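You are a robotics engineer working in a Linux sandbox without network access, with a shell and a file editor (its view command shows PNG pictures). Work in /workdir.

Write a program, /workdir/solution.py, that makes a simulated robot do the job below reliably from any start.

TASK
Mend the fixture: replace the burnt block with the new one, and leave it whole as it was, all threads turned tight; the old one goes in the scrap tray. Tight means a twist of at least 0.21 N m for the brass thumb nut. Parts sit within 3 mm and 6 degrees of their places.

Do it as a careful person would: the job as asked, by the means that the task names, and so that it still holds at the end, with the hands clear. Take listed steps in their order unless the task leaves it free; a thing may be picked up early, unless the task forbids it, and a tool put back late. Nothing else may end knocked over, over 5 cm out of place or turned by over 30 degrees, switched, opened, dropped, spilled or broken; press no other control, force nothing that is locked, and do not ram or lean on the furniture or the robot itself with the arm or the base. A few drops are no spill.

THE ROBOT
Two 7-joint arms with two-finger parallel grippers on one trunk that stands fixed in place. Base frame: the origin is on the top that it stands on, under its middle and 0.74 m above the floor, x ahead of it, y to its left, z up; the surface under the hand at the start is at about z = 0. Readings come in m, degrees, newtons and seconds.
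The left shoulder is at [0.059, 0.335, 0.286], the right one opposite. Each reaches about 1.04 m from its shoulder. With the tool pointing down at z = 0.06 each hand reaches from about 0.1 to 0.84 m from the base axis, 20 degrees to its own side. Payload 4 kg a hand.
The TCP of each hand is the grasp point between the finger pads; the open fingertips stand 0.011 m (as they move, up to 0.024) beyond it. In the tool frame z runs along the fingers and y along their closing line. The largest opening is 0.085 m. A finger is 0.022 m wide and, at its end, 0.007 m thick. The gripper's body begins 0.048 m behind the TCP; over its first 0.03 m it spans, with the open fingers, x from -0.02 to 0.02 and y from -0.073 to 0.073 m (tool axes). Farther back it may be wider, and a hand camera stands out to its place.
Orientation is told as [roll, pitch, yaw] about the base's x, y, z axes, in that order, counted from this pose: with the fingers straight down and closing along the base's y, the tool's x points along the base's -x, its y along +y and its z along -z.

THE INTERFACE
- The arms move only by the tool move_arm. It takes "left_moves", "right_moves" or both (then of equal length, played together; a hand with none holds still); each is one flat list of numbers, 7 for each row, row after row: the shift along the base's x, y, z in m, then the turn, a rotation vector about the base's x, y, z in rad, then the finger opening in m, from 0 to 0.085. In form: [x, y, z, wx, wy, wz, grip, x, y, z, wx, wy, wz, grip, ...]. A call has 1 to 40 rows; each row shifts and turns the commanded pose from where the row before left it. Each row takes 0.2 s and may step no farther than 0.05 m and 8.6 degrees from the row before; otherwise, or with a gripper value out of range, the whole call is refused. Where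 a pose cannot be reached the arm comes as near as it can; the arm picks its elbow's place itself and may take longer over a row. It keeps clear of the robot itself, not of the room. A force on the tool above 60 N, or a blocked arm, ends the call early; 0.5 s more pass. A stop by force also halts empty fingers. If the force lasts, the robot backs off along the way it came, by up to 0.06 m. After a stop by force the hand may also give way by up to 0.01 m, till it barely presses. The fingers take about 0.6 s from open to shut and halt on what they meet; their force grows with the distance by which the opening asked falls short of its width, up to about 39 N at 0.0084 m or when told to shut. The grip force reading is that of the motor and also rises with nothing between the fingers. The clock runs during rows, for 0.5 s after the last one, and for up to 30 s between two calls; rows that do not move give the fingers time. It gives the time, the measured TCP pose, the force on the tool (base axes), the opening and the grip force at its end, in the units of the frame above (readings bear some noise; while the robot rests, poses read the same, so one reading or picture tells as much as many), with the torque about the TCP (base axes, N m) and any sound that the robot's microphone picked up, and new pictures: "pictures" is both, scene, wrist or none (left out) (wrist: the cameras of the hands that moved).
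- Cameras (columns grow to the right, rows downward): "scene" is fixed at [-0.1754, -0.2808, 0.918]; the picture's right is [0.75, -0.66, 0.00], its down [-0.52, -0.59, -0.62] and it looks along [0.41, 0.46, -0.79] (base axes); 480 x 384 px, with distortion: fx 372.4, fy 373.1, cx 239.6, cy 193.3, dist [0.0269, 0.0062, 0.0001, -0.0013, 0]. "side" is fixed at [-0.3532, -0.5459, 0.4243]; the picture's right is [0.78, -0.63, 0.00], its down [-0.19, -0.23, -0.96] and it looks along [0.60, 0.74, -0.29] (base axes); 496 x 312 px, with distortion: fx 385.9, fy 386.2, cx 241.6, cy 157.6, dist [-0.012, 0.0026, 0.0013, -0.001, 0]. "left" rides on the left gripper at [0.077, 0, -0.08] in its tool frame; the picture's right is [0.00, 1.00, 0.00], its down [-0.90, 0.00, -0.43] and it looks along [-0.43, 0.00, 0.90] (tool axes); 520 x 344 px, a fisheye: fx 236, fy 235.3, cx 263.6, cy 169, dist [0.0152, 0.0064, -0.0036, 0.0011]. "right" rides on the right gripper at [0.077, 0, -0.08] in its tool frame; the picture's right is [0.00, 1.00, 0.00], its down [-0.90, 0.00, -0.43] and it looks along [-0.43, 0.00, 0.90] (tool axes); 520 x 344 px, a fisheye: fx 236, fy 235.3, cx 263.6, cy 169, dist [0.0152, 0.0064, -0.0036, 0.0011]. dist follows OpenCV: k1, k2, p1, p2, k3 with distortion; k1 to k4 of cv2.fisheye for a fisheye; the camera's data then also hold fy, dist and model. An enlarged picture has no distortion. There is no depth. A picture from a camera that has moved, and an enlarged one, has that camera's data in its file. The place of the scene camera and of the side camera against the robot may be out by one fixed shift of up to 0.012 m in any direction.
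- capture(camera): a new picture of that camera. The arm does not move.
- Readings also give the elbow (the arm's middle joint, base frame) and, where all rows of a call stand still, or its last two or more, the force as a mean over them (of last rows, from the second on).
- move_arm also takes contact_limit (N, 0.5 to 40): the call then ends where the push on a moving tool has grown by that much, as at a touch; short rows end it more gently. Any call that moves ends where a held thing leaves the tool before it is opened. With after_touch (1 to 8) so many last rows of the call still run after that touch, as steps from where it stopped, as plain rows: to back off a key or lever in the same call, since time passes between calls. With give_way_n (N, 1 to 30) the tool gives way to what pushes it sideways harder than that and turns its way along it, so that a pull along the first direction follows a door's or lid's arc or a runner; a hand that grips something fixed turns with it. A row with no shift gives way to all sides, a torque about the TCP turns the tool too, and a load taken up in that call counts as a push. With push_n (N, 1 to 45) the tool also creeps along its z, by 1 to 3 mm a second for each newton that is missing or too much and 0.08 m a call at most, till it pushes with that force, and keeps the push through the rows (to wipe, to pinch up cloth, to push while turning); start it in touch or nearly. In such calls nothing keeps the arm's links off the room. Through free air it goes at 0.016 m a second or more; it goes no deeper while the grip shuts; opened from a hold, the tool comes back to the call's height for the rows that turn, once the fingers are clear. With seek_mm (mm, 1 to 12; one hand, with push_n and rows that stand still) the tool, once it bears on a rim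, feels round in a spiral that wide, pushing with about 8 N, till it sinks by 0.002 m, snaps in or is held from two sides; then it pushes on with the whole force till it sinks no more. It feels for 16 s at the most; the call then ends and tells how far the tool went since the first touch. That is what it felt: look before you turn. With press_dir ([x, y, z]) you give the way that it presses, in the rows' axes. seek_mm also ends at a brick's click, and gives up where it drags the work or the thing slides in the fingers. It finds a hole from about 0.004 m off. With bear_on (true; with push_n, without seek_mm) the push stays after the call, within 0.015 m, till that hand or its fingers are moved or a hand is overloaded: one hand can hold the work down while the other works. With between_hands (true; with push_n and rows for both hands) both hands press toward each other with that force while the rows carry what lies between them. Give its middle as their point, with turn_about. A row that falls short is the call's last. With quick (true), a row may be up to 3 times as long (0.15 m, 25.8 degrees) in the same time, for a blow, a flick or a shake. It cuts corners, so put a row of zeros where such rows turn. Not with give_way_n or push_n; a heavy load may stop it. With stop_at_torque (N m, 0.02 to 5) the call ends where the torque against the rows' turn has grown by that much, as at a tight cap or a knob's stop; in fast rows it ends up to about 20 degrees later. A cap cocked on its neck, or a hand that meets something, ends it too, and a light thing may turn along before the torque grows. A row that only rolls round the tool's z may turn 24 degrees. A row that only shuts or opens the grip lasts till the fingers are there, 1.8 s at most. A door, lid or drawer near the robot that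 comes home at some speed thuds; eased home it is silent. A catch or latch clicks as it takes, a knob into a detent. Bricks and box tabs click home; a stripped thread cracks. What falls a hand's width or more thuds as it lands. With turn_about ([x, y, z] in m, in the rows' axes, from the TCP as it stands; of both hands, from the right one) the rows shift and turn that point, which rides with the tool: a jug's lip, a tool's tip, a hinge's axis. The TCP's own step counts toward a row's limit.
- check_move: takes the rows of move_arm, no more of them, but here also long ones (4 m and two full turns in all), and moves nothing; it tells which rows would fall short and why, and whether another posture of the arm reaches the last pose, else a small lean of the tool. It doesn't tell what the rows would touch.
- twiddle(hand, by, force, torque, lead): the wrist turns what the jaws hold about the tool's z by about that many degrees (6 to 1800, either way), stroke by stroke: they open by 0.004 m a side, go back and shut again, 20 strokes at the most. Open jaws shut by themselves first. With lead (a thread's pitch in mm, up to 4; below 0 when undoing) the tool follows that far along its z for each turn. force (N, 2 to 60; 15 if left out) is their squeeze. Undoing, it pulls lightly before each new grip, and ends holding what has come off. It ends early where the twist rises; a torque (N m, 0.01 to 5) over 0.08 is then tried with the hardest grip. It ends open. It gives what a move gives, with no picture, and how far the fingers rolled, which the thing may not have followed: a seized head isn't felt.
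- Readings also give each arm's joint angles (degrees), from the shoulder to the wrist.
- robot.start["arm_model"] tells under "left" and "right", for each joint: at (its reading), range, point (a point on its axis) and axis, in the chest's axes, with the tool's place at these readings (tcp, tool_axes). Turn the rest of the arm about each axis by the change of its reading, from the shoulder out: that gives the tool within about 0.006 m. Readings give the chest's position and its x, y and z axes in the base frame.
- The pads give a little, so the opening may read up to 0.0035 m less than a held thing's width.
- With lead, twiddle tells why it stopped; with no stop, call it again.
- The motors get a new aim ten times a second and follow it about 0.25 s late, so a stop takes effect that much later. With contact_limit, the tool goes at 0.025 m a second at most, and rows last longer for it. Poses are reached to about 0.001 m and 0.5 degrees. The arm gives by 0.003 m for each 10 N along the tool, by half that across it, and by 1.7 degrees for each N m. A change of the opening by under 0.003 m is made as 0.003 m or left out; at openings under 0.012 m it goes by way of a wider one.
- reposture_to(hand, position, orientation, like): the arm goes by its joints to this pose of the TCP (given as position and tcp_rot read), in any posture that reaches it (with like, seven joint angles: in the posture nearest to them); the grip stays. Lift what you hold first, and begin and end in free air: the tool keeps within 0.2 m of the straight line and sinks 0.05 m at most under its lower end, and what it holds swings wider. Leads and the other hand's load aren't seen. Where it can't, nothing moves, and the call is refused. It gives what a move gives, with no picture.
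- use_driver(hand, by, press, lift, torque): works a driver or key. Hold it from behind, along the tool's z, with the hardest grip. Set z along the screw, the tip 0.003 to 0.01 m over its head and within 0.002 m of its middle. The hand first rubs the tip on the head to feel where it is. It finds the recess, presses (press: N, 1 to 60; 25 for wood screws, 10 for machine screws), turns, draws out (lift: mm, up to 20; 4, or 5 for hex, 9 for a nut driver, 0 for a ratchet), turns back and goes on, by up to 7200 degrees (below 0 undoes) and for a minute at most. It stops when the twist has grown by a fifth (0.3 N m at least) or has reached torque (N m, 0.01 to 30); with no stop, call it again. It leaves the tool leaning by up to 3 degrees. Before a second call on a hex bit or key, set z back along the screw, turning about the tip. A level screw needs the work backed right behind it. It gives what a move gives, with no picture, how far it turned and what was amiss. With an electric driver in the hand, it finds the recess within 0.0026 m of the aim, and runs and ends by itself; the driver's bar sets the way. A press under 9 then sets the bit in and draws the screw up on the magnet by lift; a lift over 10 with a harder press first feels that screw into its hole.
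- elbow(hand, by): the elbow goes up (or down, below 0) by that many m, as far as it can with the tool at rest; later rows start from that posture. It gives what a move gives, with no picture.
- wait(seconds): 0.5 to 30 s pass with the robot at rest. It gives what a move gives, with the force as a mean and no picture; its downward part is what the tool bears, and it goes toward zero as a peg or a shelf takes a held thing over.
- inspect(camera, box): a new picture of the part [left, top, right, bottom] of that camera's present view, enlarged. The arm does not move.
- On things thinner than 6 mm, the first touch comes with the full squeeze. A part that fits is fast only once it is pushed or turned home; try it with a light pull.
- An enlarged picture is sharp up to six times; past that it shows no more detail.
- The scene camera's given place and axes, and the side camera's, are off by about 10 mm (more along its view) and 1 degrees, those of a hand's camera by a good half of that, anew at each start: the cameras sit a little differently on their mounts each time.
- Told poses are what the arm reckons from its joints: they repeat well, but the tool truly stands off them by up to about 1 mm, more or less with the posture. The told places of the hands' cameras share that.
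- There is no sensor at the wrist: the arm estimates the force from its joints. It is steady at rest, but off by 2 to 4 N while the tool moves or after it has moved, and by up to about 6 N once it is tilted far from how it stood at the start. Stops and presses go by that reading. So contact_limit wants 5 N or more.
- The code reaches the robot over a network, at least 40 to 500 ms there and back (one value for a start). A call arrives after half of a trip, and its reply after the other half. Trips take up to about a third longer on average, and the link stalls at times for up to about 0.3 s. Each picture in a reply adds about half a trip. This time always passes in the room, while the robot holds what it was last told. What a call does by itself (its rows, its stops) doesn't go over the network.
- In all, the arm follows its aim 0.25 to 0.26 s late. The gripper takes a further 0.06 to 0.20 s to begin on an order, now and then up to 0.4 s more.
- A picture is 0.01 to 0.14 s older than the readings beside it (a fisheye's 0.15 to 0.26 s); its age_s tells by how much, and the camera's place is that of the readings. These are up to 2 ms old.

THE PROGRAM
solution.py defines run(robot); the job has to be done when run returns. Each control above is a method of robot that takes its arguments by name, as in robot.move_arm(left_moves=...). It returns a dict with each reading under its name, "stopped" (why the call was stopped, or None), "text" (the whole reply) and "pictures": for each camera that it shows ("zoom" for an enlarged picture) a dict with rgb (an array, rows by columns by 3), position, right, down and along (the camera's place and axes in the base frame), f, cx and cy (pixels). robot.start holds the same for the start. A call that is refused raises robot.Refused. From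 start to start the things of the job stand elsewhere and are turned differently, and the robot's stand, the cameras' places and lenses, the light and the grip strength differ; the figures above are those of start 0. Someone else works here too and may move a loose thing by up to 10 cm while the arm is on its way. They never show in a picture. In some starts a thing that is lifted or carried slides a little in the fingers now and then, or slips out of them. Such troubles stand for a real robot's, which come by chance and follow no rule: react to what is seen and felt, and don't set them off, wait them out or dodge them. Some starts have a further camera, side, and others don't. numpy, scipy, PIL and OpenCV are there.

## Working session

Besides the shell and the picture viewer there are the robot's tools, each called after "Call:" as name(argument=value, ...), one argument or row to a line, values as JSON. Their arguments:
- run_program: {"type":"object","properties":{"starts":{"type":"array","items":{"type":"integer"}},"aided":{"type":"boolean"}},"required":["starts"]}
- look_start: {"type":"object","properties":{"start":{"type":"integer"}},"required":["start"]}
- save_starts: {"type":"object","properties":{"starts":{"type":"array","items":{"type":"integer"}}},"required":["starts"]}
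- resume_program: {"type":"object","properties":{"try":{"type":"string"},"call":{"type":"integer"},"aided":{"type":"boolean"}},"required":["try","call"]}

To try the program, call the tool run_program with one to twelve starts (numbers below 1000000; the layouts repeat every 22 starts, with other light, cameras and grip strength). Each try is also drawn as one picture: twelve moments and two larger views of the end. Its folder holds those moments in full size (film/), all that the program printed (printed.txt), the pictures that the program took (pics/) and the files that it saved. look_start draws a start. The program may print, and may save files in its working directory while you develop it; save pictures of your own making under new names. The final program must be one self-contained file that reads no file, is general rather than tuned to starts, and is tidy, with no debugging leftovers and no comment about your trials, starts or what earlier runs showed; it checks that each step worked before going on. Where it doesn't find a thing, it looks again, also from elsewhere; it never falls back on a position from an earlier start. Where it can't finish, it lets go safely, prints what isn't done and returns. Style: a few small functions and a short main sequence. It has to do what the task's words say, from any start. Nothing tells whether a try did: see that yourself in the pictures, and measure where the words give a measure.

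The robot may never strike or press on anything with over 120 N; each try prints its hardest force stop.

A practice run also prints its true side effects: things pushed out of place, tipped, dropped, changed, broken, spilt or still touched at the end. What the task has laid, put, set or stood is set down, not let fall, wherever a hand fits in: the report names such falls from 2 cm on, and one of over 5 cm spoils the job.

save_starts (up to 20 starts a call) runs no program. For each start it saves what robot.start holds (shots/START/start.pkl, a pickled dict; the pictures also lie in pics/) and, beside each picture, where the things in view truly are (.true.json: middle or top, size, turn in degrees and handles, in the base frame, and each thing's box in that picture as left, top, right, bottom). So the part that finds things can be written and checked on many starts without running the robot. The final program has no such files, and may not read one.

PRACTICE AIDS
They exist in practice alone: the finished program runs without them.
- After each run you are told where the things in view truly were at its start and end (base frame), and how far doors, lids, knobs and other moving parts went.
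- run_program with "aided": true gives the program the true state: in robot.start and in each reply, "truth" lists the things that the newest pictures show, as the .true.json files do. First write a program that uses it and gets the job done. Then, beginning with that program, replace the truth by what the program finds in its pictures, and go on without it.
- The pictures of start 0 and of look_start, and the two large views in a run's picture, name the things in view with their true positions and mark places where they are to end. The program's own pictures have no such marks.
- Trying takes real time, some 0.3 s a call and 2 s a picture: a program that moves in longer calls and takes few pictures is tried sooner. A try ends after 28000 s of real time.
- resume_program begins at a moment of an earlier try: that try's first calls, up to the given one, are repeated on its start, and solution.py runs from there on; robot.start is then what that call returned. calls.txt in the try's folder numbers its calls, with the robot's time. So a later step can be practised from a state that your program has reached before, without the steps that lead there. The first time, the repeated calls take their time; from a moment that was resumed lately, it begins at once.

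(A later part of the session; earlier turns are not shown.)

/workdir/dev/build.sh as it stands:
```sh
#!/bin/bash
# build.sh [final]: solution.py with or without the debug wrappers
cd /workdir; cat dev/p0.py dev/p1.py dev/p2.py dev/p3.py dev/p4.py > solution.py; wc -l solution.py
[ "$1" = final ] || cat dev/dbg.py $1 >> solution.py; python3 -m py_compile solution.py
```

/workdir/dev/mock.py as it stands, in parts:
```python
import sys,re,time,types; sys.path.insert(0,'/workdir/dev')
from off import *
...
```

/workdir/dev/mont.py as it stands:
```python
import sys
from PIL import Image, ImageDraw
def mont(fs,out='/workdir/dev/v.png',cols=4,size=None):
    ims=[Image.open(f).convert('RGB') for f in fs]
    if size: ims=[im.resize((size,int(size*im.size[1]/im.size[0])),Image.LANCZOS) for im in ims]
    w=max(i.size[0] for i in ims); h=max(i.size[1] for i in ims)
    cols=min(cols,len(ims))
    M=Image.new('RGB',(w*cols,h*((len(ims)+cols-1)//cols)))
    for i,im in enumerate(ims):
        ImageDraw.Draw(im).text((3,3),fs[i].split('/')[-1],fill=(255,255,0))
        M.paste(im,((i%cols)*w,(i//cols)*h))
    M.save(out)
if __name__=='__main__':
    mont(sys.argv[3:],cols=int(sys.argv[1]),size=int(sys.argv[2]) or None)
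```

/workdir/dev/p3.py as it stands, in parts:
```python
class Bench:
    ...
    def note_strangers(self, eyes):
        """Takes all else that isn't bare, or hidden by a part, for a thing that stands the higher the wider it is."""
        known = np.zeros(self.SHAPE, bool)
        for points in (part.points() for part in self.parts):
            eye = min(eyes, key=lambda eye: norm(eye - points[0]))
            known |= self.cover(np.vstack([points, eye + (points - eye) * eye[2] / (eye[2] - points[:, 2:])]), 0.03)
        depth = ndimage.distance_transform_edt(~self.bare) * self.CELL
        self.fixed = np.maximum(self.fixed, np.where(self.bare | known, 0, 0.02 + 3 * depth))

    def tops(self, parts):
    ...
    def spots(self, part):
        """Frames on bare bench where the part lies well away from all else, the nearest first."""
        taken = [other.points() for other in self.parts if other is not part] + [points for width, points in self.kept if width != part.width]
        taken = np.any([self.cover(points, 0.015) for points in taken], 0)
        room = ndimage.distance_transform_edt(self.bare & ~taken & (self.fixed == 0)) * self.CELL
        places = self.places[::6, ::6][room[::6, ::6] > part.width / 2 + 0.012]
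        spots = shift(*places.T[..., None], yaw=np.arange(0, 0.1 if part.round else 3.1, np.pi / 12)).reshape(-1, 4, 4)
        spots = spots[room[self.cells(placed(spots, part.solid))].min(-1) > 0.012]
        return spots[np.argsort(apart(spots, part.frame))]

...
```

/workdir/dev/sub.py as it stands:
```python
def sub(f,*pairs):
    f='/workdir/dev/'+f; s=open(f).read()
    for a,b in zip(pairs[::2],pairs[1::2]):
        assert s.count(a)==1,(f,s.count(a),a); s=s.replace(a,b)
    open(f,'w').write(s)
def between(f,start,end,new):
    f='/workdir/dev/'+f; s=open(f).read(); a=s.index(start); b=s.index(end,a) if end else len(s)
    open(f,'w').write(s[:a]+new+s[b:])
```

```bash
cd /workdir; python3 - <<'E'
import sys; sys.path.insert(0,'/workdir/dev')
from sub import *
sub('p3.py',"""        depth = ndimage.distance_transform_edt(~self.bare) * self.CELL
        self.fixed = np.maximum(self.fixed, np.where(self.bare | known, 0, 0.02 + 3 * depth))
""","""        height = 0.02 + 3 * ndimage.distance_transform_edt(~self.bare) * self.CELL
        behind_stand = abs(self.places[..., 0] + 0.06) < 0.06
        self.fixed = np.maximum(self.fixed, np.select([self.bare | known, behind_stand], [0, height.clip(0, 0.05)], height))
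""")
E
python3 dev/mock.py 016_start{7,8,10}; grep -B3 -A3 TROUBLE /tmp/mock10.txt | cut -c1-200; python3 dev/mont.py 2 600 /tmp/mock07.png /tmp/mock08.png /tmp/mock10.png /tmp/mock11.png
```

```text
7 llllllllllllll [] ['11/2', '13/1', '10/-2'] main le t 862.8000000000014 troubles [] cpu 23
8 lllllllllllllll [15] ['8/2', '4/1', '7/-6'] main le t 887.6000000000017 troubles [] cpu 24
10 lllllllllllllll [15] ['15/2', '2/2', '16/-2'] main le t 887.4000000000015 troubles ['there is no clear way'] cpu 23
   l 138 448.6000000000001 [202.  -86.   99.4] [  0.   0. 107.] F [0. 0. 0.] T 0.0 o 84.0 0.2 q [ 71  33   0 105   0  43   2] 
   l 139 449.6000000000001 [202.  -86.   99.4] [  0.   0. 107.] F [0. 0. 0.] T 0.0 o 51.0 0.2 q [ 71  33   0 105   0  43   2] 
   l 140 450.80000000000007 [202.  -86.  175.4] [  0.   0. 107.] F [0. 0. 0.] T 0.0 o 51.0 0.2 q [71 26  0 99  0 55  2] 
TROUBLE there is no clear way | nest plate [202 -86 159] lean 0 
   l 141 452.20000000000005 [202. -86. 220.] [  0.   0. 107.] F [0. 0. 0.] T 0.0 o 51.0 0.2 q [71 22  0 95  0 62  2] 
== bring nest plate 452.20000000000005
plan 116 left from [ 0.2  -0.09  0.22  0.    0.    1.87] to [-0.25  0.32  0.02  0.    0.    0.  ]
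```

View /workdir/dev/v.png

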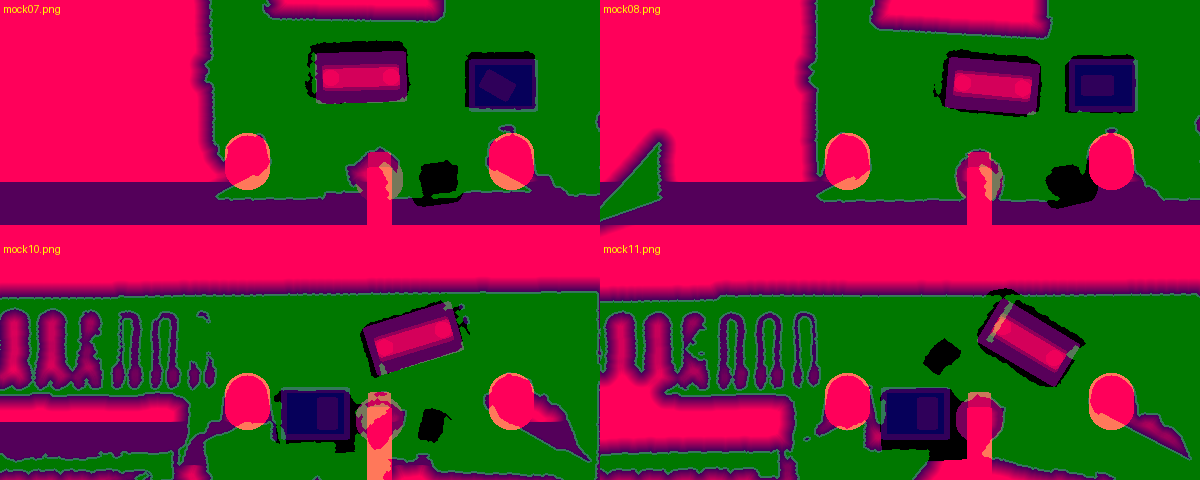

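```bash
cd /workdir; python3 - <<'E'
import sys; sys.path.insert(0,'/workdir/dev')
from sub import *
sub('p3.py',"self.bare & ~taken & (self.fixed == 0))","self.bare & ~taken & (self.fixed == 0) & (self.places[..., 0] > -0.07))")
E
python3 dev/mock.py 016_start10 012_start11; grep -E "^(plan|kept)" /tmp/mock10.txt | sed 's/  */ /g' | head -9; dev/build.sh
```

```text
10 llllllllllllll [15, 15, 15] ['15/2', '2/2', '16/-2'] main le t 874.8000000000014 troubles [] cpu 24
11 lllllllllllllll [15] ['19/2', '5/-2', '9/3'] main le t 887.6000000000015 troubles [] cpu 24
kept [(0.052, array([ 0.22, -0.27, 0. ])), (0.0355, array([ 0.08, -0.14, 0.03])), (0.04, array([0.18, 0.09, 0.01]))]
plan 448 left from [ 0.22 -0.16 0.18 0. 0. -1.99] to [ 0.22 -0.34 0.03 0. 0. -2.36]
plan 272 left from [ 0.18 -0.01 0.18 0. 0. -1.98] to [0.28 0.05 0.03 0. 0. 0. ]
plan 10 left from [ 0.2 -0.09 0.13 0. 0. 1.87] to [ 0.08 -0.14 0.03 0. 0. 1.57]
plan 928 left from [ 0.18 -0.01 0.12 0. 0. 1.87] to [0.28 0.11 0.03 0. 0. 0.39]
plan 608 left from [ 0.22 -0.16 0.12 0. 0. -0.1 ] to [-0.04 -0.2 0.03 0. 0. -0.79]
plan 820 left from [ 0.2 -0.09 0.1 0. -0.26 1.87] to [ 0.21 0.18 0.03 0. -0.26 3.14]
plan 40 left from [ 0.2 -0.08 0.09 -0. 0.26 1.87] to [0.01 0.13 0.04 0. 0.26 3.14]
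plan 2 left from [-0.01 -0.13 0.03 0. 0. 2.93] to [ 0.2 -0.09 0.08 0. 0. 1.87]
779 solution.py
```

Call:
run_program(
  starts=[0,2,4,5,8,10,12,13,14,17],
  aided=true,
)

```text
start 0: the program crashed; ended at 63 s after 20 calls; force stops 0; side effects: none; picture: runs/019_start0/film.png
truly, at the start (base frame, m): fixture base middle [0.221, 0.25, 0.071], turned -114.0 degrees; new block middle [0.059, -0.102, 0.015], turned -37.0 degrees; blue nest plate middle [0.22, 0.25, 0.083], turned -114.0 degrees; black spacer middle [0.251, 0.319, 0.1], turned -114.0 degrees; black spacer middle [0.19, 0.181, 0.1], turned -114.0 degrees; press bar middle [0.22, 0.25, 0.112], turned -114.0 degrees; brass thumb nut middle [0.251, 0.319, 0.133], turned -114.0 degrees; brass thumb nut middle [0.19, 0.181, 0.133], turned -114.0 degrees; burnt block middle [0.22, 0.25, 0.067], turned -114.0 degrees; scrap tray top [0.235, -0.16, 0.004], turned -90.0 degrees; bottom left small parts cabinet drawer middle [0.565, 0.095, 0.339], slid to 0.0 (shut 0.0, open 0.125); bottom second small parts cabinet drawer middle [0.565, -0.002, 0.339], slid to 0.0 (shut 0.0, open 0.125); third left small parts cabinet drawer middle [0.565, 0.095, 0.412], slid to 0.0 (shut 0.0, open 0.125); third second small parts cabinet drawer middle [0.565, -0.002, 0.412], slid to 0.0 (shut 0.0, open 0.125); bottom third small parts cabinet drawer middle [0.565, -0.099, 0.339], slid to 0.0 (shut 0.0, open 0.125); second left small parts cabinet drawer middle [0.565, 0.095, 0.485], slid to 0.0 (shut 0.0, open 0.125)
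truly, at the end (base frame, m): fixture base middle [0.221, 0.25, 0.071], turned -114.0 degrees; new block middle [0.059, -0.102, 0.015], turned -37.0 degrees; blue nest plate middle [0.22, 0.25, 0.083], turned -114.0 degrees; black spacer middle [0.19, 0.181, 0.1], turned -114.0 degrees; press bar middle [0.22, 0.25, 0.112], turned -114.0 degrees; brass thumb nut middle [0.251, 0.319, 0.133], turned -114.0 degrees; brass thumb nut middle [0.19, 0.181, 0.133], turned -114.0 degrees; burnt block middle [0.22, 0.25, 0.067], turned -114.0 degrees; scrap tray top [0.235, -0.16, 0.004], turned -90.0 degrees; leaflet middle [0.457, 0.213, 0.133], turned -91.0 degrees; top left small parts cabinet drawer middle [0.565, 0.095, 0.558], slid to 0.0 (shut 0.0, open 0.125); second left small parts cabinet drawer middle [0.565, 0.095, 0.485], slid to 0.0 (shut 0.0, open 0.125); bottom left small parts cabinet drawer middle [0.565, 0.095, 0.339], slid to 0.0 (shut 0.0, open 0.125); third left small parts cabinet drawer middle [0.565, 0.095, 0.412], slid to 0.0 (shut 0.0, open 0.125); top second small parts cabinet drawer middle [0.565, -0.002, 0.558], slid to 0.0 (shut 0.0, open 0.125); bottom second small parts cabinet drawer middle [0.565, -0.002, 0.339], slid to 0.0 (shut 0.0, open 0.125)
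truly, parts that move: bottom left small parts cabinet drawer slides from 0 (shut) to 125 (open) mm: 0 at the start, 0 to 0 on the way, 0 at the end; bottom second small parts cabinet drawer slides from 0 (shut) to 125 (open) mm: 0 at the start, 0 to 0 on the way, 0 at the end; third left small parts cabinet drawer slides from 0 (shut) to 125 (open) mm: 0 at the start, 0 to 0 on the way, 0 at the end; third second small parts cabinet drawer slides from 0 (shut) to 125 (open) mm: 0 at the start, 0 to 0 on the way, 0 at the end; bottom third small parts cabinet drawer slides from 0 (shut) to 125 (open) mm: 0 at the start, 0 to 0 on the way, 0 at the end; second left small parts cabinet drawer slides from 0 (shut) to 125 (open) mm: 0 at the start, 0 to 0 on the way, 0 at the end; second right small parts cabinet drawer slides from 0 (shut) to 125 (open) mm: 0 at the start, 0 to 0 on the way, 0 at the end; third right small parts cabinet drawer slides from 0 (shut) to 125 (open) mm: 0 at the start, 0 to 0 on the way, 0 at the end
Traceback (most recent call last):
  File "solution.py", line 859, in run
    _run(Spy(robot)); print('t', STATE['t'], 'troubles', [t[:40] for t in STATE.get('troubles', [])][:8])
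    ~~~~^^^^^^^^^^^^
  File "solution.py", line 764, in run
    job.calibrate()
    ~~~~~~~~~~~~~^^
  File "solution.py", line 824, in outer
    try: out = inner(*a, **k)
               ~~~~~^^^^^^^^^
  File "solution.py", line 461, in calibrate
    edges = [(view, np.eye(4), view.edges(base, base.fit([view], start, (0, 1, 2, 5), 0.014)[0], 0.001)) for view in views]
                                                ~~~~~~~~^^^^^^^^^^^^^^^^^^^^^^^^^^^^^^^^^^^^
  File "solution.py", line 829, in outer
    if after: after(out, *a, **k)
              ~~~~~^^^^^^^^^^^^^^
TypeError: <lambda>() takes from 4 to 5 positional arguments but 6 were given

start 2: the program crashed; ended at 60 s after 20 calls; force stops 0; side effects: none; picture: runs/019_start2/film.png
truly, at the start (base frame, m): fixture base middle [0.151, 0.572, 0.071], turned -79.0 degrees; new block middle [0.293, 0.425, 0.015], turned 60.0 degrees; blue nest plate middle [0.151, 0.572, 0.083], turned -79.0 degrees; black spacer middle [0.137, 0.645, 0.1], turned -79.0 degrees; black spacer middle [0.166, 0.498, 0.1], turned -79.0 degrees; press bar middle [0.151, 0.572, 0.112], turned -79.0 degrees; brass thumb nut middle [0.137, 0.645, 0.133], turned -79.0 degrees; brass thumb nut middle [0.166, 0.498, 0.133], turned -79.0 degrees; burnt block middle [0.151, 0.572, 0.067], turned -79.0 degrees; scrap tray top [0.095, 0.174, 0.004], turned 96.0 degrees; bottom right small parts cabinet drawer middle [0.565, 0.154, 0.339], slid to 0.0 (shut 0.0, open 0.125); third right small parts cabinet drawer middle [0.565, 0.154, 0.412], slid to 0.0 (shut 0.0, open 0.125); second right small parts cabinet drawer middle [0.565, 0.154, 0.485], slid to 0.0 (shut 0.0, open 0.125); bottom third small parts cabinet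 drawer middle [0.565, 0.251, 0.339], slid to 0.0 (shut 0.0, open 0.125); third third small parts cabinet drawer middle [0.565, 0.251, 0.412], slid to 0.0 (shut 0.0, open 0.125); top right small parts cabinet drawer middle [0.565, 0.154, 0.558], slid to 0.0 (shut 0.0, open 0.125)
truly, at the end (base frame, m): fixture base middle [0.151, 0.572, 0.071], turned -79.0 degrees; new block middle [0.293, 0.425, 0.015], turned 60.0 degrees; blue nest plate middle [0.151, 0.572, 0.083], turned -79.0 degrees; black spacer middle [0.137, 0.645, 0.1], turned -79.0 degrees; black spacer middle [0.166, 0.498, 0.1], turned -79.0 degrees; press bar middle [0.151, 0.572, 0.112], turned -79.0 degrees; brass thumb nut middle [0.137, 0.645, 0.133], turned -79.0 degrees; brass thumb nut middle [0.166, 0.498, 0.133], turned -79.0 degrees; burnt block middle [0.151, 0.572, 0.067], turned -79.0 degrees; scrap tray top [0.095, 0.174, 0.004], turned 96.0 degrees; leaflet middle [0.483, 0.404, 0.133], turned -92.0 degrees; bottom left small parts cabinet drawer middle [0.565, 0.445, 0.339], slid to 0.0 (shut 0.0, open 0.125)
truly, parts that move: bottom right small parts cabinet drawer slides from 0 (shut) to 125 (open) mm: 0 at the start, 0 to 0 on the way, 0 at the end; third right small parts cabinet drawer slides from 0 (shut) to 125 (open) mm: 0 at the start, 0 to 0 on the way, 0 at the end; second right small parts cabinet drawer slides from 0 (shut) to 125 (open) mm: 0 at the start, 0 to 0 on the way, 0 at the end; bottom third small parts cabinet drawer slides from 0 (shut) to 125 (open) mm: 0 at the start, 0 to 0 on the way, 0 at the end; third third small parts cabinet drawer slides from 0 (shut) to 125 (open) mm: 0 at the start, 0 to 0 on the way, 0 at the end; top right small parts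 cabinet drawer slides from 0 (shut) to 125 (open) mm: 0 at the start, 0 to 0 on the way, 0 at the end; second second small parts cabinet drawer slides from 0 (shut) to 125 (open) mm: 0 at the start, 0 to 0 on the way, 0 at the end; third second small parts cabinet drawer slides from 0 (shut) to 125 (open) mm: 0 at the start, 0 to 0 on the way, 0 at the end
Traceback (most recent call last):
  File "solution.py", line 859, in run
    _run(Spy(robot)); print('t', STATE['t'], 'troubles', [t[:40] for t in STATE.get('troubles', [])][:8])
    ~~~~^^^^^^^^^^^^
  File "solution.py", line 764, in run
    job.calibrate()
    ~~~~~~~~~~~~~^^
  File "solution.py", line 824, in outer
    try: out = inner(*a, **k)
               ~~~~~^^^^^^^^^
  File "solution.py", line 461, in calibrate
    edges = [(view, np.eye(4), view.edges(base, base.fit([view], start, (0, 1, 2, 5), 0.014)[0], 0.001)) for view in views]
                                                ~~~~~~~~^^^^^^^^^^^^^^^^^^^^^^^^^^^^^^^^^^^^
  File "solution.py", line 829, in outer
    if after: after(out, *a, **k)
              ~~~~~^^^^^^^^^^^^^^
TypeError: <lambda>() takes from 4 to 5 positional arguments but 6 were given

start 4: the program crashed; ended at 59 s after 20 calls; force stops 0; side effects: none; picture: runs/019_start4/film.png
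truly, at the start (base frame, m): fixture base middle [0.201, 0.577, 0.071], turned -125.0 degrees; new block middle [0.038, 0.203, 0.015], turned 77.0 degrees; blue nest plate middle [0.201, 0.577, 0.083], turned -125.0 degrees; black spacer middle [0.244, 0.638, 0.1], turned -125.0 degrees; black spacer middle [0.158, 0.516, 0.1], turned -125.0 degrees; press bar middle [0.201, 0.577, 0.112], turned -125.0 degrees; brass thumb nut middle [0.244, 0.638, 0.133], turned -125.0 degrees; brass thumb nut middle [0.158, 0.516, 0.133], turned -125.0 degrees; burnt block middle [0.201, 0.577, 0.067], turned -125.0 degrees; scrap tray top [0.224, 0.304, 0.004], turned -86.0 degrees; third right small parts cabinet drawer middle [0.565, 0.154, 0.412], slid to 0.0 (shut 0.0, open 0.125); bottom right small parts cabinet drawer middle [0.565, 0.154, 0.339], slid to 0.0 (shut 0.0, open 0.125); second right small parts cabinet drawer middle [0.565, 0.154, 0.485], slid to 0.0 (shut 0.0, open 0.125); third third small parts cabinet drawer middle [0.565, 0.251, 0.412], slid to 0.0 (shut 0.0, open 0.125); bottom third small parts cabinet drawer middle [0.565, 0.251, 0.339], slid to 0.0 (shut 0.0, open 0.125); top right small parts cabinet drawer middle [0.565, 0.154, 0.558], slid to 0.0 (shut 0.0, open 0.125)
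truly, at the end (base frame, m): fixture base middle [0.201, 0.577, 0.071], turned -125.0 degrees; new block middle [0.038, 0.203, 0.015], turned 77.0 degrees; blue nest plate middle [0.201, 0.577, 0.083], turned -125.0 degrees; black spacer middle [0.244, 0.638, 0.1], turned -125.0 degrees; black spacer middle [0.158, 0.516, 0.1], turned -125.0 degrees; press bar middle [0.201, 0.577, 0.112], turned -125.0 degrees; brass thumb nut middle [0.244, 0.638, 0.133], turned -125.0 degrees; brass thumb nut middle [0.158, 0.516, 0.133], turned -125.0 degrees; burnt block middle [0.201, 0.577, 0.067], turned -125.0 degrees; scrap tray top [0.224, 0.304, 0.004], turned -86.0 degrees; leaflet middle [0.475, 0.488, 0.133], turned -99.0 degrees; scrap tray middle [0.224, 0.304, 0.015], turned -86.0 degrees; bottom left small parts cabinet drawer middle [0.565, 0.445, 0.339], slid to 0.0 (shut 0.0, open 0.125); third left small parts cabinet drawer middle [0.565, 0.445, 0.412], slid to 0.0 (shut 0.0, open 0.125); bottom second small parts cabinet drawer middle [0.565, 0.348, 0.339], slid to 0.0 (shut 0.0, open 0.125)
truly, parts that move: third right small parts cabinet drawer slides from 0 (shut) to 125 (open) mm: 0 at the start, 0 to 0 on the way, 0 at the end; bottom right small parts cabinet drawer slides from 0 (shut) to 125 (open) mm: 0 at the start, 0 to 0 on the way, 0 at the end; second right small parts cabinet drawer slides from 0 (shut) to 125 (open) mm: 0 at the start, 0 to 0 on the way, 0 at the end; third third small parts cabinet drawer slides from 0 (shut) to 125 (open) mm: 0 at the start, 0 to 0 on the way, 0 at the end; bottom third small parts cabinet drawer slides from 0 (shut) to 125 (open) mm: 0 at the start, 0 to 0 on the way, 0 at the end; top right small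 parts cabinet drawer slides from 0 (shut) to 125 (open) mm: 0 at the start, 0 to 0 on the way, 0 at the end; second second small parts cabinet drawer slides from 0 (shut) to 125 (open) mm: 0 at the start, 0 to 0 on the way, 0 at the end; third second small parts cabinet drawer slides from 0 (shut) to 125 (open) mm: 0 at the start, 0 to 0 on the way, 0 at the end
Traceback (most recent call last):
  File "solution.py", line 859, in run
    _run(Spy(robot)); print('t', STATE['t'], 'troubles', [t[:40] for t in STATE.get('troubles', [])][:8])
    ~~~~^^^^^^^^^^^^
  File "solution.py", line 764, in run
    job.calibrate()
    ~~~~~~~~~~~~~^^
  File "solution.py", line 824, in outer
    try: out = inner(*a, **k)
               ~~~~~^^^^^^^^^
  File "solution.py", line 461, in calibrate
    edges = [(view, np.eye(4), view.edges(base, base.fit([view], start, (0, 1, 2, 5), 0.014)[0], 0.001)) for view in views]
                                                ~~~~~~~~^^^^^^^^^^^^^^^^^^^^^^^^^^^^^^^^^^^^
  File "solution.py", line 829, in outer
    if after: after(out, *a, **k)
              ~~~~~^^^^^^^^^^^^^^
TypeError: <lambda>() takes from 4 to 5 positional arguments but 6 were given

start 5: the program crashed; ended at 60 s after 20 calls; force stops 0; side effects: none; picture: runs/019_start5/film.png
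truly, at the start (base frame, m): fixture base middle [0.243, 0.041, 0.071], turned -105.0 degrees; new block middle [0.022, -0.127, 0.015], turned 79.0 degrees; blue nest plate middle [0.243, 0.041, 0.083], turned -105.0 degrees; black spacer middle [0.262, 0.113, 0.1], turned -105.0 degrees; black spacer middle [0.223, -0.031, 0.1], turned -105.0 degrees; press bar middle [0.243, 0.041, 0.112], turned -105.0 degrees; brass thumb nut middle [0.262, 0.113, 0.133], turned -105.0 degrees; brass thumb nut middle [0.223, -0.031, 0.133], turned -105.0 degrees; burnt block middle [0.243, 0.041, 0.067], turned -105.0 degrees; scrap tray top [0.235, -0.21, 0.004], turned -90.0 degrees; third right small parts cabinet drawer middle [0.565, -0.246, 0.412], slid to 0.0 (shut 0.0, open 0.125); third third small parts cabinet drawer middle [0.565, -0.149, 0.412], slid to 0.0 (shut 0.0, open 0.125); bottom right small parts cabinet drawer middle [0.565, -0.246, 0.339], slid to 0.0 (shut 0.0, open 0.125); second right small parts cabinet drawer middle [0.565, -0.246, 0.485], slid to 0.0 (shut 0.0, open 0.125); bottom third small parts cabinet drawer middle [0.565, -0.149, 0.339], slid to 0.0 (shut 0.0, open 0.125); second third small parts cabinet drawer middle [0.565, -0.149, 0.485], slid to 0.0 (shut 0.0, open 0.125)
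truly, at the end (base frame, m): fixture base middle [0.243, 0.041, 0.071], turned -105.0 degrees; new block middle [0.022, -0.127, 0.015], turned 79.0 degrees; blue nest plate middle [0.243, 0.041, 0.083], turned -105.0 degrees; black spacer middle [0.262, 0.113, 0.1], turned -105.0 degrees; black spacer middle [0.223, -0.031, 0.1], turned -105.0 degrees; press bar middle [0.243, 0.041, 0.112], turned -105.0 degrees; brass thumb nut middle [0.262, 0.113, 0.133], turned -105.0 degrees; brass thumb nut middle [0.223, -0.031, 0.133], turned -105.0 degrees; burnt block middle [0.243, 0.041, 0.067], turned -105.0 degrees; scrap tray top [0.235, -0.21, 0.004], turned -90.0 degrees; leaflet middle [0.481, 0.047, 0.133], turned -82.0 degrees; bottom left small parts cabinet drawer middle [0.565, 0.045, 0.339], slid to 0.0 (shut 0.0, open 0.125); scrap tray middle [0.235, -0.21, 0.015], turned -90.0 degrees; bottom second small parts cabinet drawer middle [0.565, -0.052, 0.339], slid to 0.0 (shut 0.0, open 0.125); third left small parts cabinet drawer middle [0.565, 0.045, 0.412], slid to 0.0 (shut 0.0, open 0.125); third second small parts cabinet drawer middle [0.565, -0.052, 0.412], slid to 0.0 (shut 0.0, open 0.125)
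truly, parts that move: third right small parts cabinet drawer slides from 0 (shut) to 125 (open) mm: 0 at the start, 0 to 0 on the way, 0 at the end; third third small parts cabinet drawer slides from 0 (shut) to 125 (open) mm: 0 at the start, 0 to 0 on the way, 0 at the end; bottom right small parts cabinet drawer slides from 0 (shut) to 125 (open) mm: 0 at the start, 0 to 0 on the way, 0 at the end; second right small parts cabinet drawer slides from 0 (shut) to 125 (open) mm: 0 at the start, 0 to 0 on the way, 0 at the end; bottom third small parts cabinet drawer slides from 0 (shut) to 125 (open) mm: 0 at the start, 0 to 0 on the way, 0 at the end; second third small parts cabinet drawer slides from 0 (shut) to 125 (open) mm: 0 at the start, 0 to 0 on the way, 0 at the end; second second small parts cabinet drawer slides from 0 (shut) to 125 (open) mm: 0 at the start, 0 to 0 on the way, 0 at the end; second left small parts cabinet drawer slides from 0 (shut) to 125 (open) mm: 0 at the start, 0 to 0 on the way, 0 at the end
Traceback (most recent call last):
  File "solution.py", line 859, in run
    _run(Spy(robot)); print('t', STATE['t'], 'troubles', [t[:40] for t in STATE.get('troubles', [])][:8])
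    ~~~~^^^^^^^^^^^^
  File "solution.py", line 764, in run
    job.calibrate()
    ~~~~~~~~~~~~~^^
  File "solution.py", line 824, in outer
    try: out = inner(*a, **k)
               ~~~~~^^^^^^^^^
  File "solution.py", line 461, in calibrate
    edges = [(view, np.eye(4), view.edges(base, base.fit([view], start, (0, 1, 2, 5), 0.014)[0], 0.001)) for view in views]
                                                ~~~~~~~~^^^^^^^^^^^^^^^^^^^^^^^^^^^^^^^^^^^^
  File "solution.py", line 829, in outer
    if after: after(out, *a, **k)
              ~~~~~^^^^^^^^^^^^^^
TypeError: <lambda>() takes from 4 to 5 positional arguments but 6 were given

start 8: the program crashed; ended at 62 s after 20 calls; force stops 0; side effects: none; picture: runs/019_start8/film.png
truly, at the start (base frame, m): fixture base middle [0.234, -0.033, 0.071], turned -95.0 degrees; new block middle [-0.005, -0.223, 0.015], turned -71.0 degrees; blue nest plate middle [0.234, -0.033, 0.083], turned -95.0 degrees; black spacer middle [0.241, 0.042, 0.1], turned -95.0 degrees; black spacer middle [0.227, -0.108, 0.1], turned -95.0 degrees; press bar middle [0.234, -0.033, 0.112], turned -95.0 degrees; brass thumb nut middle [0.241, 0.042, 0.133], turned -95.0 degrees; brass thumb nut middle [0.227, -0.108, 0.133], turned -95.0 degrees; burnt block middle [0.234, -0.033, 0.067], turned -95.0 degrees; scrap tray top [0.235, -0.31, 0.004], turned -90.0 degrees; bottom left small parts cabinet drawer middle [0.565, -0.055, 0.339], slid to 0.0 (shut 0.0, open 0.125); third right small parts cabinet drawer middle [0.565, -0.346, 0.412], slid to 0.0 (shut 0.0, open 0.125); third third small parts cabinet drawer middle [0.565, -0.249, 0.412], slid to 0.0 (shut 0.0, open 0.125); bottom right small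 parts cabinet drawer middle [0.565, -0.346, 0.339], slid to 0.0 (shut 0.0, open 0.125); bottom third small parts cabinet drawer middle [0.565, -0.249, 0.339], slid to 0.0 (shut 0.0, open 0.125); third left small parts cabinet drawer middle [0.565, -0.055, 0.412], slid to 0.0 (shut 0.0, open 0.125)
truly, at the end (base frame, m): fixture base middle [0.234, -0.033, 0.071], turned -95.0 degrees; new block middle [-0.005, -0.223, 0.015], turned -71.0 degrees; blue nest plate middle [0.234, -0.033, 0.083], turned -95.0 degrees; black spacer middle [0.241, 0.042, 0.1], turned -95.0 degrees; black spacer middle [0.227, -0.108, 0.1], turned -95.0 degrees; press bar middle [0.234, -0.033, 0.112], turned -95.0 degrees; brass thumb nut middle [0.241, 0.042, 0.133], turned -95.0 degrees; brass thumb nut middle [0.227, -0.108, 0.133], turned -95.0 degrees; burnt block middle [0.234, -0.033, 0.067], turned -95.0 degrees; scrap tray top [0.235, -0.31, 0.004], turned -90.0 degrees; leaflet middle [0.462, 0.037, 0.133], turned -94.0 degrees; top right small parts cabinet drawer middle [0.565, -0.346, 0.558], slid to 0.0 (shut 0.0, open 0.125); top third small parts cabinet drawer middle [0.565, -0.249, 0.558], slid to 0.0 (shut 0.0, open 0.125); second right small parts cabinet drawer middle [0.565, -0.346, 0.485], slid to 0.0 (shut 0.0, open 0.125); second third small parts cabinet drawer middle [0.565, -0.249, 0.485], slid to 0.0 (shut 0.0, open 0.125); top second small parts cabinet drawer middle [0.565, -0.152, 0.558], slid to 0.0 (shut 0.0, open 0.125)
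truly, parts that move: bottom left small parts cabinet drawer slides from 0 (shut) to 125 (open) mm: 0 at the start, 0 to 0 on the way, 0 at the end; third right small parts cabinet drawer slides from 0 (shut) to 125 (open) mm: 0 at the start, 0 to 0 on the way, 0 at the end; third third small parts cabinet drawer slides from 0 (shut) to 125 (open) mm: 0 at the start, 0 to 0 on the way, 0 at the end; bottom right small parts cabinet drawer slides from 0 (shut) to 125 (open) mm: 0 at the start, 0 to 0 on the way, 0 at the end; bottom third small parts cabinet drawer slides from 0 (shut) to 125 (open) mm: 0 at the start, 0 to 0 on the way, 0 at the end; third left small parts cabinet drawer slides from 0 (shut) to 125 (open) mm: 0 at the start, 0 to 0 on the way, 0 at the end; second right small parts cabinet drawer slides from 0 (shut) to 125 (open) mm: 0 at the start, 0 to 0 on the way, 0 at the end; second third small parts cabinet drawer slides from 0 (shut) to 125 (open) mm: 0 at the start, 0 to 0 on the way, 0 at the end
Traceback (most recent call last):
  File "solution.py", line 859, in run
    _run(Spy(robot)); print('t', STATE['t'], 'troubles', [t[:40] for t in STATE.get('troubles', [])][:8])
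    ~~~~^^^^^^^^^^^^
  File "solution.py", line 764, in run
    job.calibrate()
    ~~~~~~~~~~~~~^^
  File "solution.py", line 824, in outer
    try: out = inner(*a, **k)
               ~~~~~^^^^^^^^^
  File "solution.py", line 461, in calibrate
    edges = [(view, np.eye(4), view.edges(base, base.fit([view], start, (0, 1, 2, 5), 0.014)[0], 0.001)) for view in views]
                                                ~~~~~~~~^^^^^^^^^^^^^^^^^^^^^^^^^^^^^^^^^^^^
  File "solution.py", line 829, in outer
    if after: after(out, *a, **k)
              ~~~~~^^^^^^^^^^^^^^
TypeError: <lambda>() takes from 4 to 5 positional arguments but 6 were given

start 10: the program crashed; ended at 62 s after 20 calls; force stops 0; side effects: none; picture: runs/019_start10/film.png
truly, at the start (base frame, m): fixture base middle [0.202, -0.086, 0.071], turned 107.0 degrees; new block middle [-0.012, -0.132, 0.015], turned 168.0 degrees; blue nest plate middle [0.202, -0.086, 0.083], turned 107.0 degrees; black spacer middle [0.225, -0.158, 0.1], turned 107.0 degrees; black spacer middle [0.18, -0.014, 0.1], turned 107.0 degrees; press bar middle [0.202, -0.086, 0.112], turned 107.0 degrees; brass thumb nut middle [0.225, -0.158, 0.133], turned 107.0 degrees; brass thumb nut middle [0.18, -0.014, 0.133], turned 107.0 degrees; burnt block middle [0.202, -0.086, 0.067], turned 107.0 degrees; scrap tray top [0.015, 0.16, 0.004], turned 90.0 degrees
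truly, at the end (base frame, m): fixture base middle [0.202, -0.086, 0.071], turned 107.0 degrees; new block middle [-0.012, -0.132, 0.015], turned 168.0 degrees; blue nest plate middle [0.202, -0.086, 0.083], turned 107.0 degrees; black spacer middle [0.225, -0.158, 0.1], turned 107.0 degrees; black spacer middle [0.18, -0.014, 0.1], turned 107.0 degrees; press bar middle [0.202, -0.086, 0.112], turned 107.0 degrees; brass thumb nut middle [0.225, -0.158, 0.133], turned 107.0 degrees; brass thumb nut middle [0.18, -0.014, 0.133], turned 107.0 degrees; burnt block middle [0.202, -0.086, 0.067], turned 107.0 degrees; scrap tray top [0.015, 0.16, 0.004], turned 90.0 degrees; scrap tray middle [0.015, 0.16, 0.015], turned 90.0 degrees
Traceback (most recent call last):
  File "solution.py", line 859, in run
    _run(Spy(robot)); print('t', STATE['t'], 'troubles', [t[:40] for t in STATE.get('troubles', [])][:8])
    ~~~~^^^^^^^^^^^^
  File "solution.py", line 764, in run
    job.calibrate()
    ~~~~~~~~~~~~~^^
  File "solution.py", line 824, in outer
    try: out = inner(*a, **k)
               ~~~~~^^^^^^^^^
  File "solution.py", line 461, in calibrate
    edges = [(view, np.eye(4), view.edges(base, base.fit([view], start, (0, 1, 2, 5), 0.014)[0], 0.001)) for view in views]
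                                                ~~~~~~~~^^^^^^^^^^^^^^^^^^^^^^^^^^^^^^^^^^^^
  File "solution.py", line 829, in outer
    if after: after(out, *a, **k)
              ~~~~~^^^^^^^^^^^^^^
TypeError: <lambda>() takes from 4 to 5 positional arguments but 6 were given

start 12: the program crashed; ended at 67 s after 20 calls; force stops 0; side effects: none; picture: runs/019_start12/film.png
truly, at the start (base frame, m): fixture base middle [0.196, 0.114, 0.071], turned -101.0 degrees; new block middle [0.011, -0.134, 0.015], turned 63.0 degrees; blue nest plate middle [0.196, 0.114, 0.083], turned -101.0 degrees; black spacer middle [0.21, 0.188, 0.1], turned -101.0 degrees; black spacer middle [0.182, 0.04, 0.1], turned -101.0 degrees; press bar middle [0.196, 0.114, 0.112], turned -101.0 degrees; brass thumb nut middle [0.21, 0.188, 0.133], turned -101.0 degrees; brass thumb nut middle [0.182, 0.04, 0.133], turned -101.0 degrees; burnt block middle [0.196, 0.114, 0.067], turned -101.0 degrees; scrap tray top [0.185, -0.16, 0.004], turned -90.0 degrees; bottom second small parts cabinet drawer middle [0.515, -0.002, 0.339], slid to 0.0 (shut 0.0, open 0.125); bottom left small parts cabinet drawer middle [0.515, 0.095, 0.339], slid to 0.0 (shut 0.0, open 0.125); third second small parts cabinet drawer middle [0.515, -0.002, 0.412], slid to 0.0 (shut 0.0, open 0.125); bottom third small parts cabinet drawer middle [0.515, -0.099, 0.339], slid to 0.0 (shut 0.0, open 0.125); third left small parts cabinet drawer middle [0.515, 0.095, 0.412], slid to 0.0 (shut 0.0, open 0.125); third third small parts cabinet drawer middle [0.515, -0.099, 0.412], slid to 0.0 (shut 0.0, open 0.125)
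truly, at the end (base frame, m): fixture base middle [0.196, 0.114, 0.071], turned -101.0 degrees; new block middle [0.011, -0.134, 0.015], turned 63.0 degrees; blue nest plate middle [0.196, 0.114, 0.083], turned -101.0 degrees; black spacer middle [0.21, 0.188, 0.1], turned -101.0 degrees; black spacer middle [0.182, 0.04, 0.1], turned -101.0 degrees; press bar middle [0.196, 0.114, 0.112], turned -101.0 degrees; brass thumb nut middle [0.21, 0.188, 0.133], turned -101.0 degrees; brass thumb nut middle [0.182, 0.04, 0.133], turned -101.0 degrees; burnt block middle [0.196, 0.114, 0.067], turned -101.0 degrees; scrap tray top [0.185, -0.16, 0.004], turned -90.0 degrees; leaflet middle [0.421, 0.101, 0.133], turned -88.0 degrees; bottom left small parts cabinet drawer middle [0.515, 0.095, 0.339], slid to 0.0 (shut 0.0, open 0.125); top left small parts cabinet drawer middle [0.515, 0.095, 0.558], slid to 0.0 (shut 0.0, open 0.125); bottom second small parts cabinet drawer middle [0.515, -0.002, 0.339], slid to 0.0 (shut 0.0, open 0.125); third left small parts cabinet drawer middle [0.515, 0.095, 0.412], slid to 0.0 (shut 0.0, open 0.125); scrap tray middle [0.185, -0.16, 0.015], turned -90.0 degrees
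truly, parts that move: bottom second small parts cabinet drawer slides from 0 (shut) to 125 (open) mm: 0 at the start, 0 to 0 on the way, 0 at the end; bottom left small parts cabinet drawer slides from 0 (shut) to 125 (open) mm: 0 at the start, 0 to 0 on the way, 0 at the end; third second small parts cabinet drawer slides from 0 (shut) to 125 (open) mm: 0 at the start, 0 to 0 on the way, 0 at the end; bottom third small parts cabinet drawer slides from 0 (shut) to 125 (open) mm: 0 at the start, 0 to 0 on the way, 0 at the end; third left small parts cabinet drawer slides from 0 (shut) to 125 (open) mm: 0 at the start, 0 to 0 on the way, 0 at the end; third third small parts cabinet drawer slides from 0 (shut) to 125 (open) mm: 0 at the start, 0 to 0 on the way, 0 at the end; second right small parts cabinet drawer slides from 0 (shut) to 125 (open) mm: 0 at the start, 0 to 0 on the way, 0 at the end; third right small parts cabinet drawer slides from 0 (shut) to 125 (open) mm: 0 at the start, 0 to 0 on the way, 0 at the end
Traceback (most recent call last):
  File "solution.py", line 859, in run
    _run(Spy(robot)); print('t', STATE['t'], 'troubles', [t[:40] for t in STATE.get('troubles', [])][:8])
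    ~~~~^^^^^^^^^^^^
  File "solution.py", line 764, in run
    job.calibrate()
    ~~~~~~~~~~~~~^^
  File "solution.py", line 824, in outer
    try: out = inner(*a, **k)
               ~~~~~^^^^^^^^^
  File "solution.py", line 461, in calibrate
    edges = [(view, np.eye(4), view.edges(base, base.fit([view], start, (0, 1, 2, 5), 0.014)[0], 0.001)) for view in views]
                                                ~~~~~~~~^^^^^^^^^^^^^^^^^^^^^^^^^^^^^^^^^^^^
  File "solution.py", line 829, in outer
    if after: after(out, *a, **k)
              ~~~~~^^^^^^^^^^^^^^
TypeError: <lambda>() takes from 4 to 5 positional arguments but 6 were given

start 13: the program crashed; ended at 68 s after 20 calls; force stops 0; side effects: none; picture: runs/019_start13/film.png
truly, at the start (base frame, m): fixture base middle [0.219, 0.119, 0.071], turned -80.0 degrees; new block middle [0.104, -0.185, 0.015], turned -103.0 degrees; blue nest plate middle [0.219, 0.119, 0.083], turned -80.0 degrees; black spacer middle [0.232, 0.045, 0.1], turned -80.0 degrees; press bar middle [0.219, 0.119, 0.112], turned -80.0 degrees; brass thumb nut middle [0.205, 0.192, 0.133], turned -80.0 degrees; brass thumb nut middle [0.232, 0.045, 0.133], turned -80.0 degrees; burnt block middle [0.219, 0.119, 0.067], turned -80.0 degrees; scrap tray top [0.235, -0.21, 0.004], turned -90.0 degrees; bottom second small parts cabinet drawer middle [0.565, -0.052, 0.339], slid to 0.0 (shut 0.0, open 0.125); third second small parts cabinet drawer middle [0.565, -0.052, 0.412], slid to 0.0 (shut 0.0, open 0.125); bottom left small parts cabinet drawer middle [0.565, 0.045, 0.339], slid to 0.0 (shut 0.0, open 0.125); third left small parts cabinet drawer middle [0.565, 0.045, 0.412], slid to 0.0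 (shut 0.0, open 0.125); second second small parts cabinet drawer middle [0.565, -0.052, 0.485], slid to 0.0 (shut 0.0, open 0.125); second left small parts cabinet drawer middle [0.565, 0.045, 0.485], slid to 0.0 (shut 0.0, open 0.125); bottom third small parts cabinet drawer middle [0.565, -0.149, 0.339], slid to 0.0 (shut 0.0, open 0.125)
truly, at the end (base frame, m): fixture base middle [0.219, 0.119, 0.071], turned -80.0 degrees; new block middle [0.104, -0.185, 0.015], turned -103.0 degrees; blue nest plate middle [0.219, 0.119, 0.083], turned -80.0 degrees; black spacer middle [0.232, 0.045, 0.1], turned -80.0 degrees; press bar middle [0.219, 0.119, 0.112], turned -80.0 degrees; brass thumb nut middle [0.205, 0.192, 0.133], turned -80.0 degrees; brass thumb nut middle [0.232, 0.045, 0.133], turned -80.0 degrees; burnt block middle [0.219, 0.119, 0.067], turned -80.0 degrees; scrap tray top [0.235, -0.21, 0.004], turned -90.0 degrees; leaflet middle [0.477, 0.026, 0.133], turned -91.0 degrees; bottom left small parts cabinet drawer middle [0.565, 0.045, 0.339], slid to 0.0 (shut 0.0, open 0.125); third left small parts cabinet drawer middle [0.565, 0.045, 0.412], slid to 0.0 (shut 0.0, open 0.125); bottom second small parts cabinet drawer middle [0.565, -0.052, 0.339], slid to 0.0 (shut 0.0, open 0.125); scrap tray middle [0.235, -0.21, 0.015], turned -90.0 degrees; third second small parts cabinet drawer middle [0.565, -0.052, 0.412], slid to 0.0 (shut 0.0, open 0.125); second left small parts cabinet drawer middle [0.565, 0.045, 0.485], slid to 0.0 (shut 0.0, open 0.125)
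truly, parts that move: bottom second small parts cabinet drawer slides from 0 (shut) to 125 (open) mm: 0 at the start, 0 to 0 on the way, 0 at the end; third second small parts cabinet drawer slides from 0 (shut) to 125 (open) mm: 0 at the start, 0 to 0 on the way, 0 at the end; bottom left small parts cabinet drawer slides from 0 (shut) to 125 (open) mm: 0 at the start, 0 to 0 on the way, 0 at the end; third left small parts cabinet drawer slides from 0 (shut) to 125 (open) mm: 0 at the start, 0 to 0 on the way, 0 at the end; second second small parts cabinet drawer slides from 0 (shut) to 125 (open) mm: 0 at the start, 0 to 0 on the way, 0 at the end; second left small parts cabinet drawer slides from 0 (shut) to 125 (open) mm: 0 at the start, 0 to 0 on the way, 0 at the end; bottom third small parts cabinet drawer slides from 0 (shut) to 125 (open) mm: 0 at the start, 0 to 0 on the way, 0 at the end; second right small parts cabinet drawer slides from 0 (shut) to 125 (open) mm: 0 at the start, 0 to 0 on the way, 0 at the end
Traceback (most recent call last):
  File "solution.py", line 859, in run
    _run(Spy(robot)); print('t', STATE['t'], 'troubles', [t[:40] for t in STATE.get('troubles', [])][:8])
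    ~~~~^^^^^^^^^^^^
  File "solution.py", line 764, in run
    job.calibrate()
    ~~~~~~~~~~~~~^^
  File "solution.py", line 824, in outer
    try: out = inner(*a, **k)
               ~~~~~^^^^^^^^^
  File "solution.py", line 461, in calibrate
    edges = [(view, np.eye(4), view.edges(base, base.fit([view], start, (0, 1, 2, 5), 0.014)[0], 0.001)) for view in views]
                                                ~~~~~~~~^^^^^^^^^^^^^^^^^^^^^^^^^^^^^^^^^^^^
  File "solution.py", line 829, in outer
    if after: after(out, *a, **k)
              ~~~~~^^^^^^^^^^^^^^
TypeError: <lambda>() takes from 4 to 5 positional arguments but 6 were given

start 14: the program crashed; ended at 60 s after 20 calls; force stops 0; side effects: none; picture: runs/019_start14/film.png
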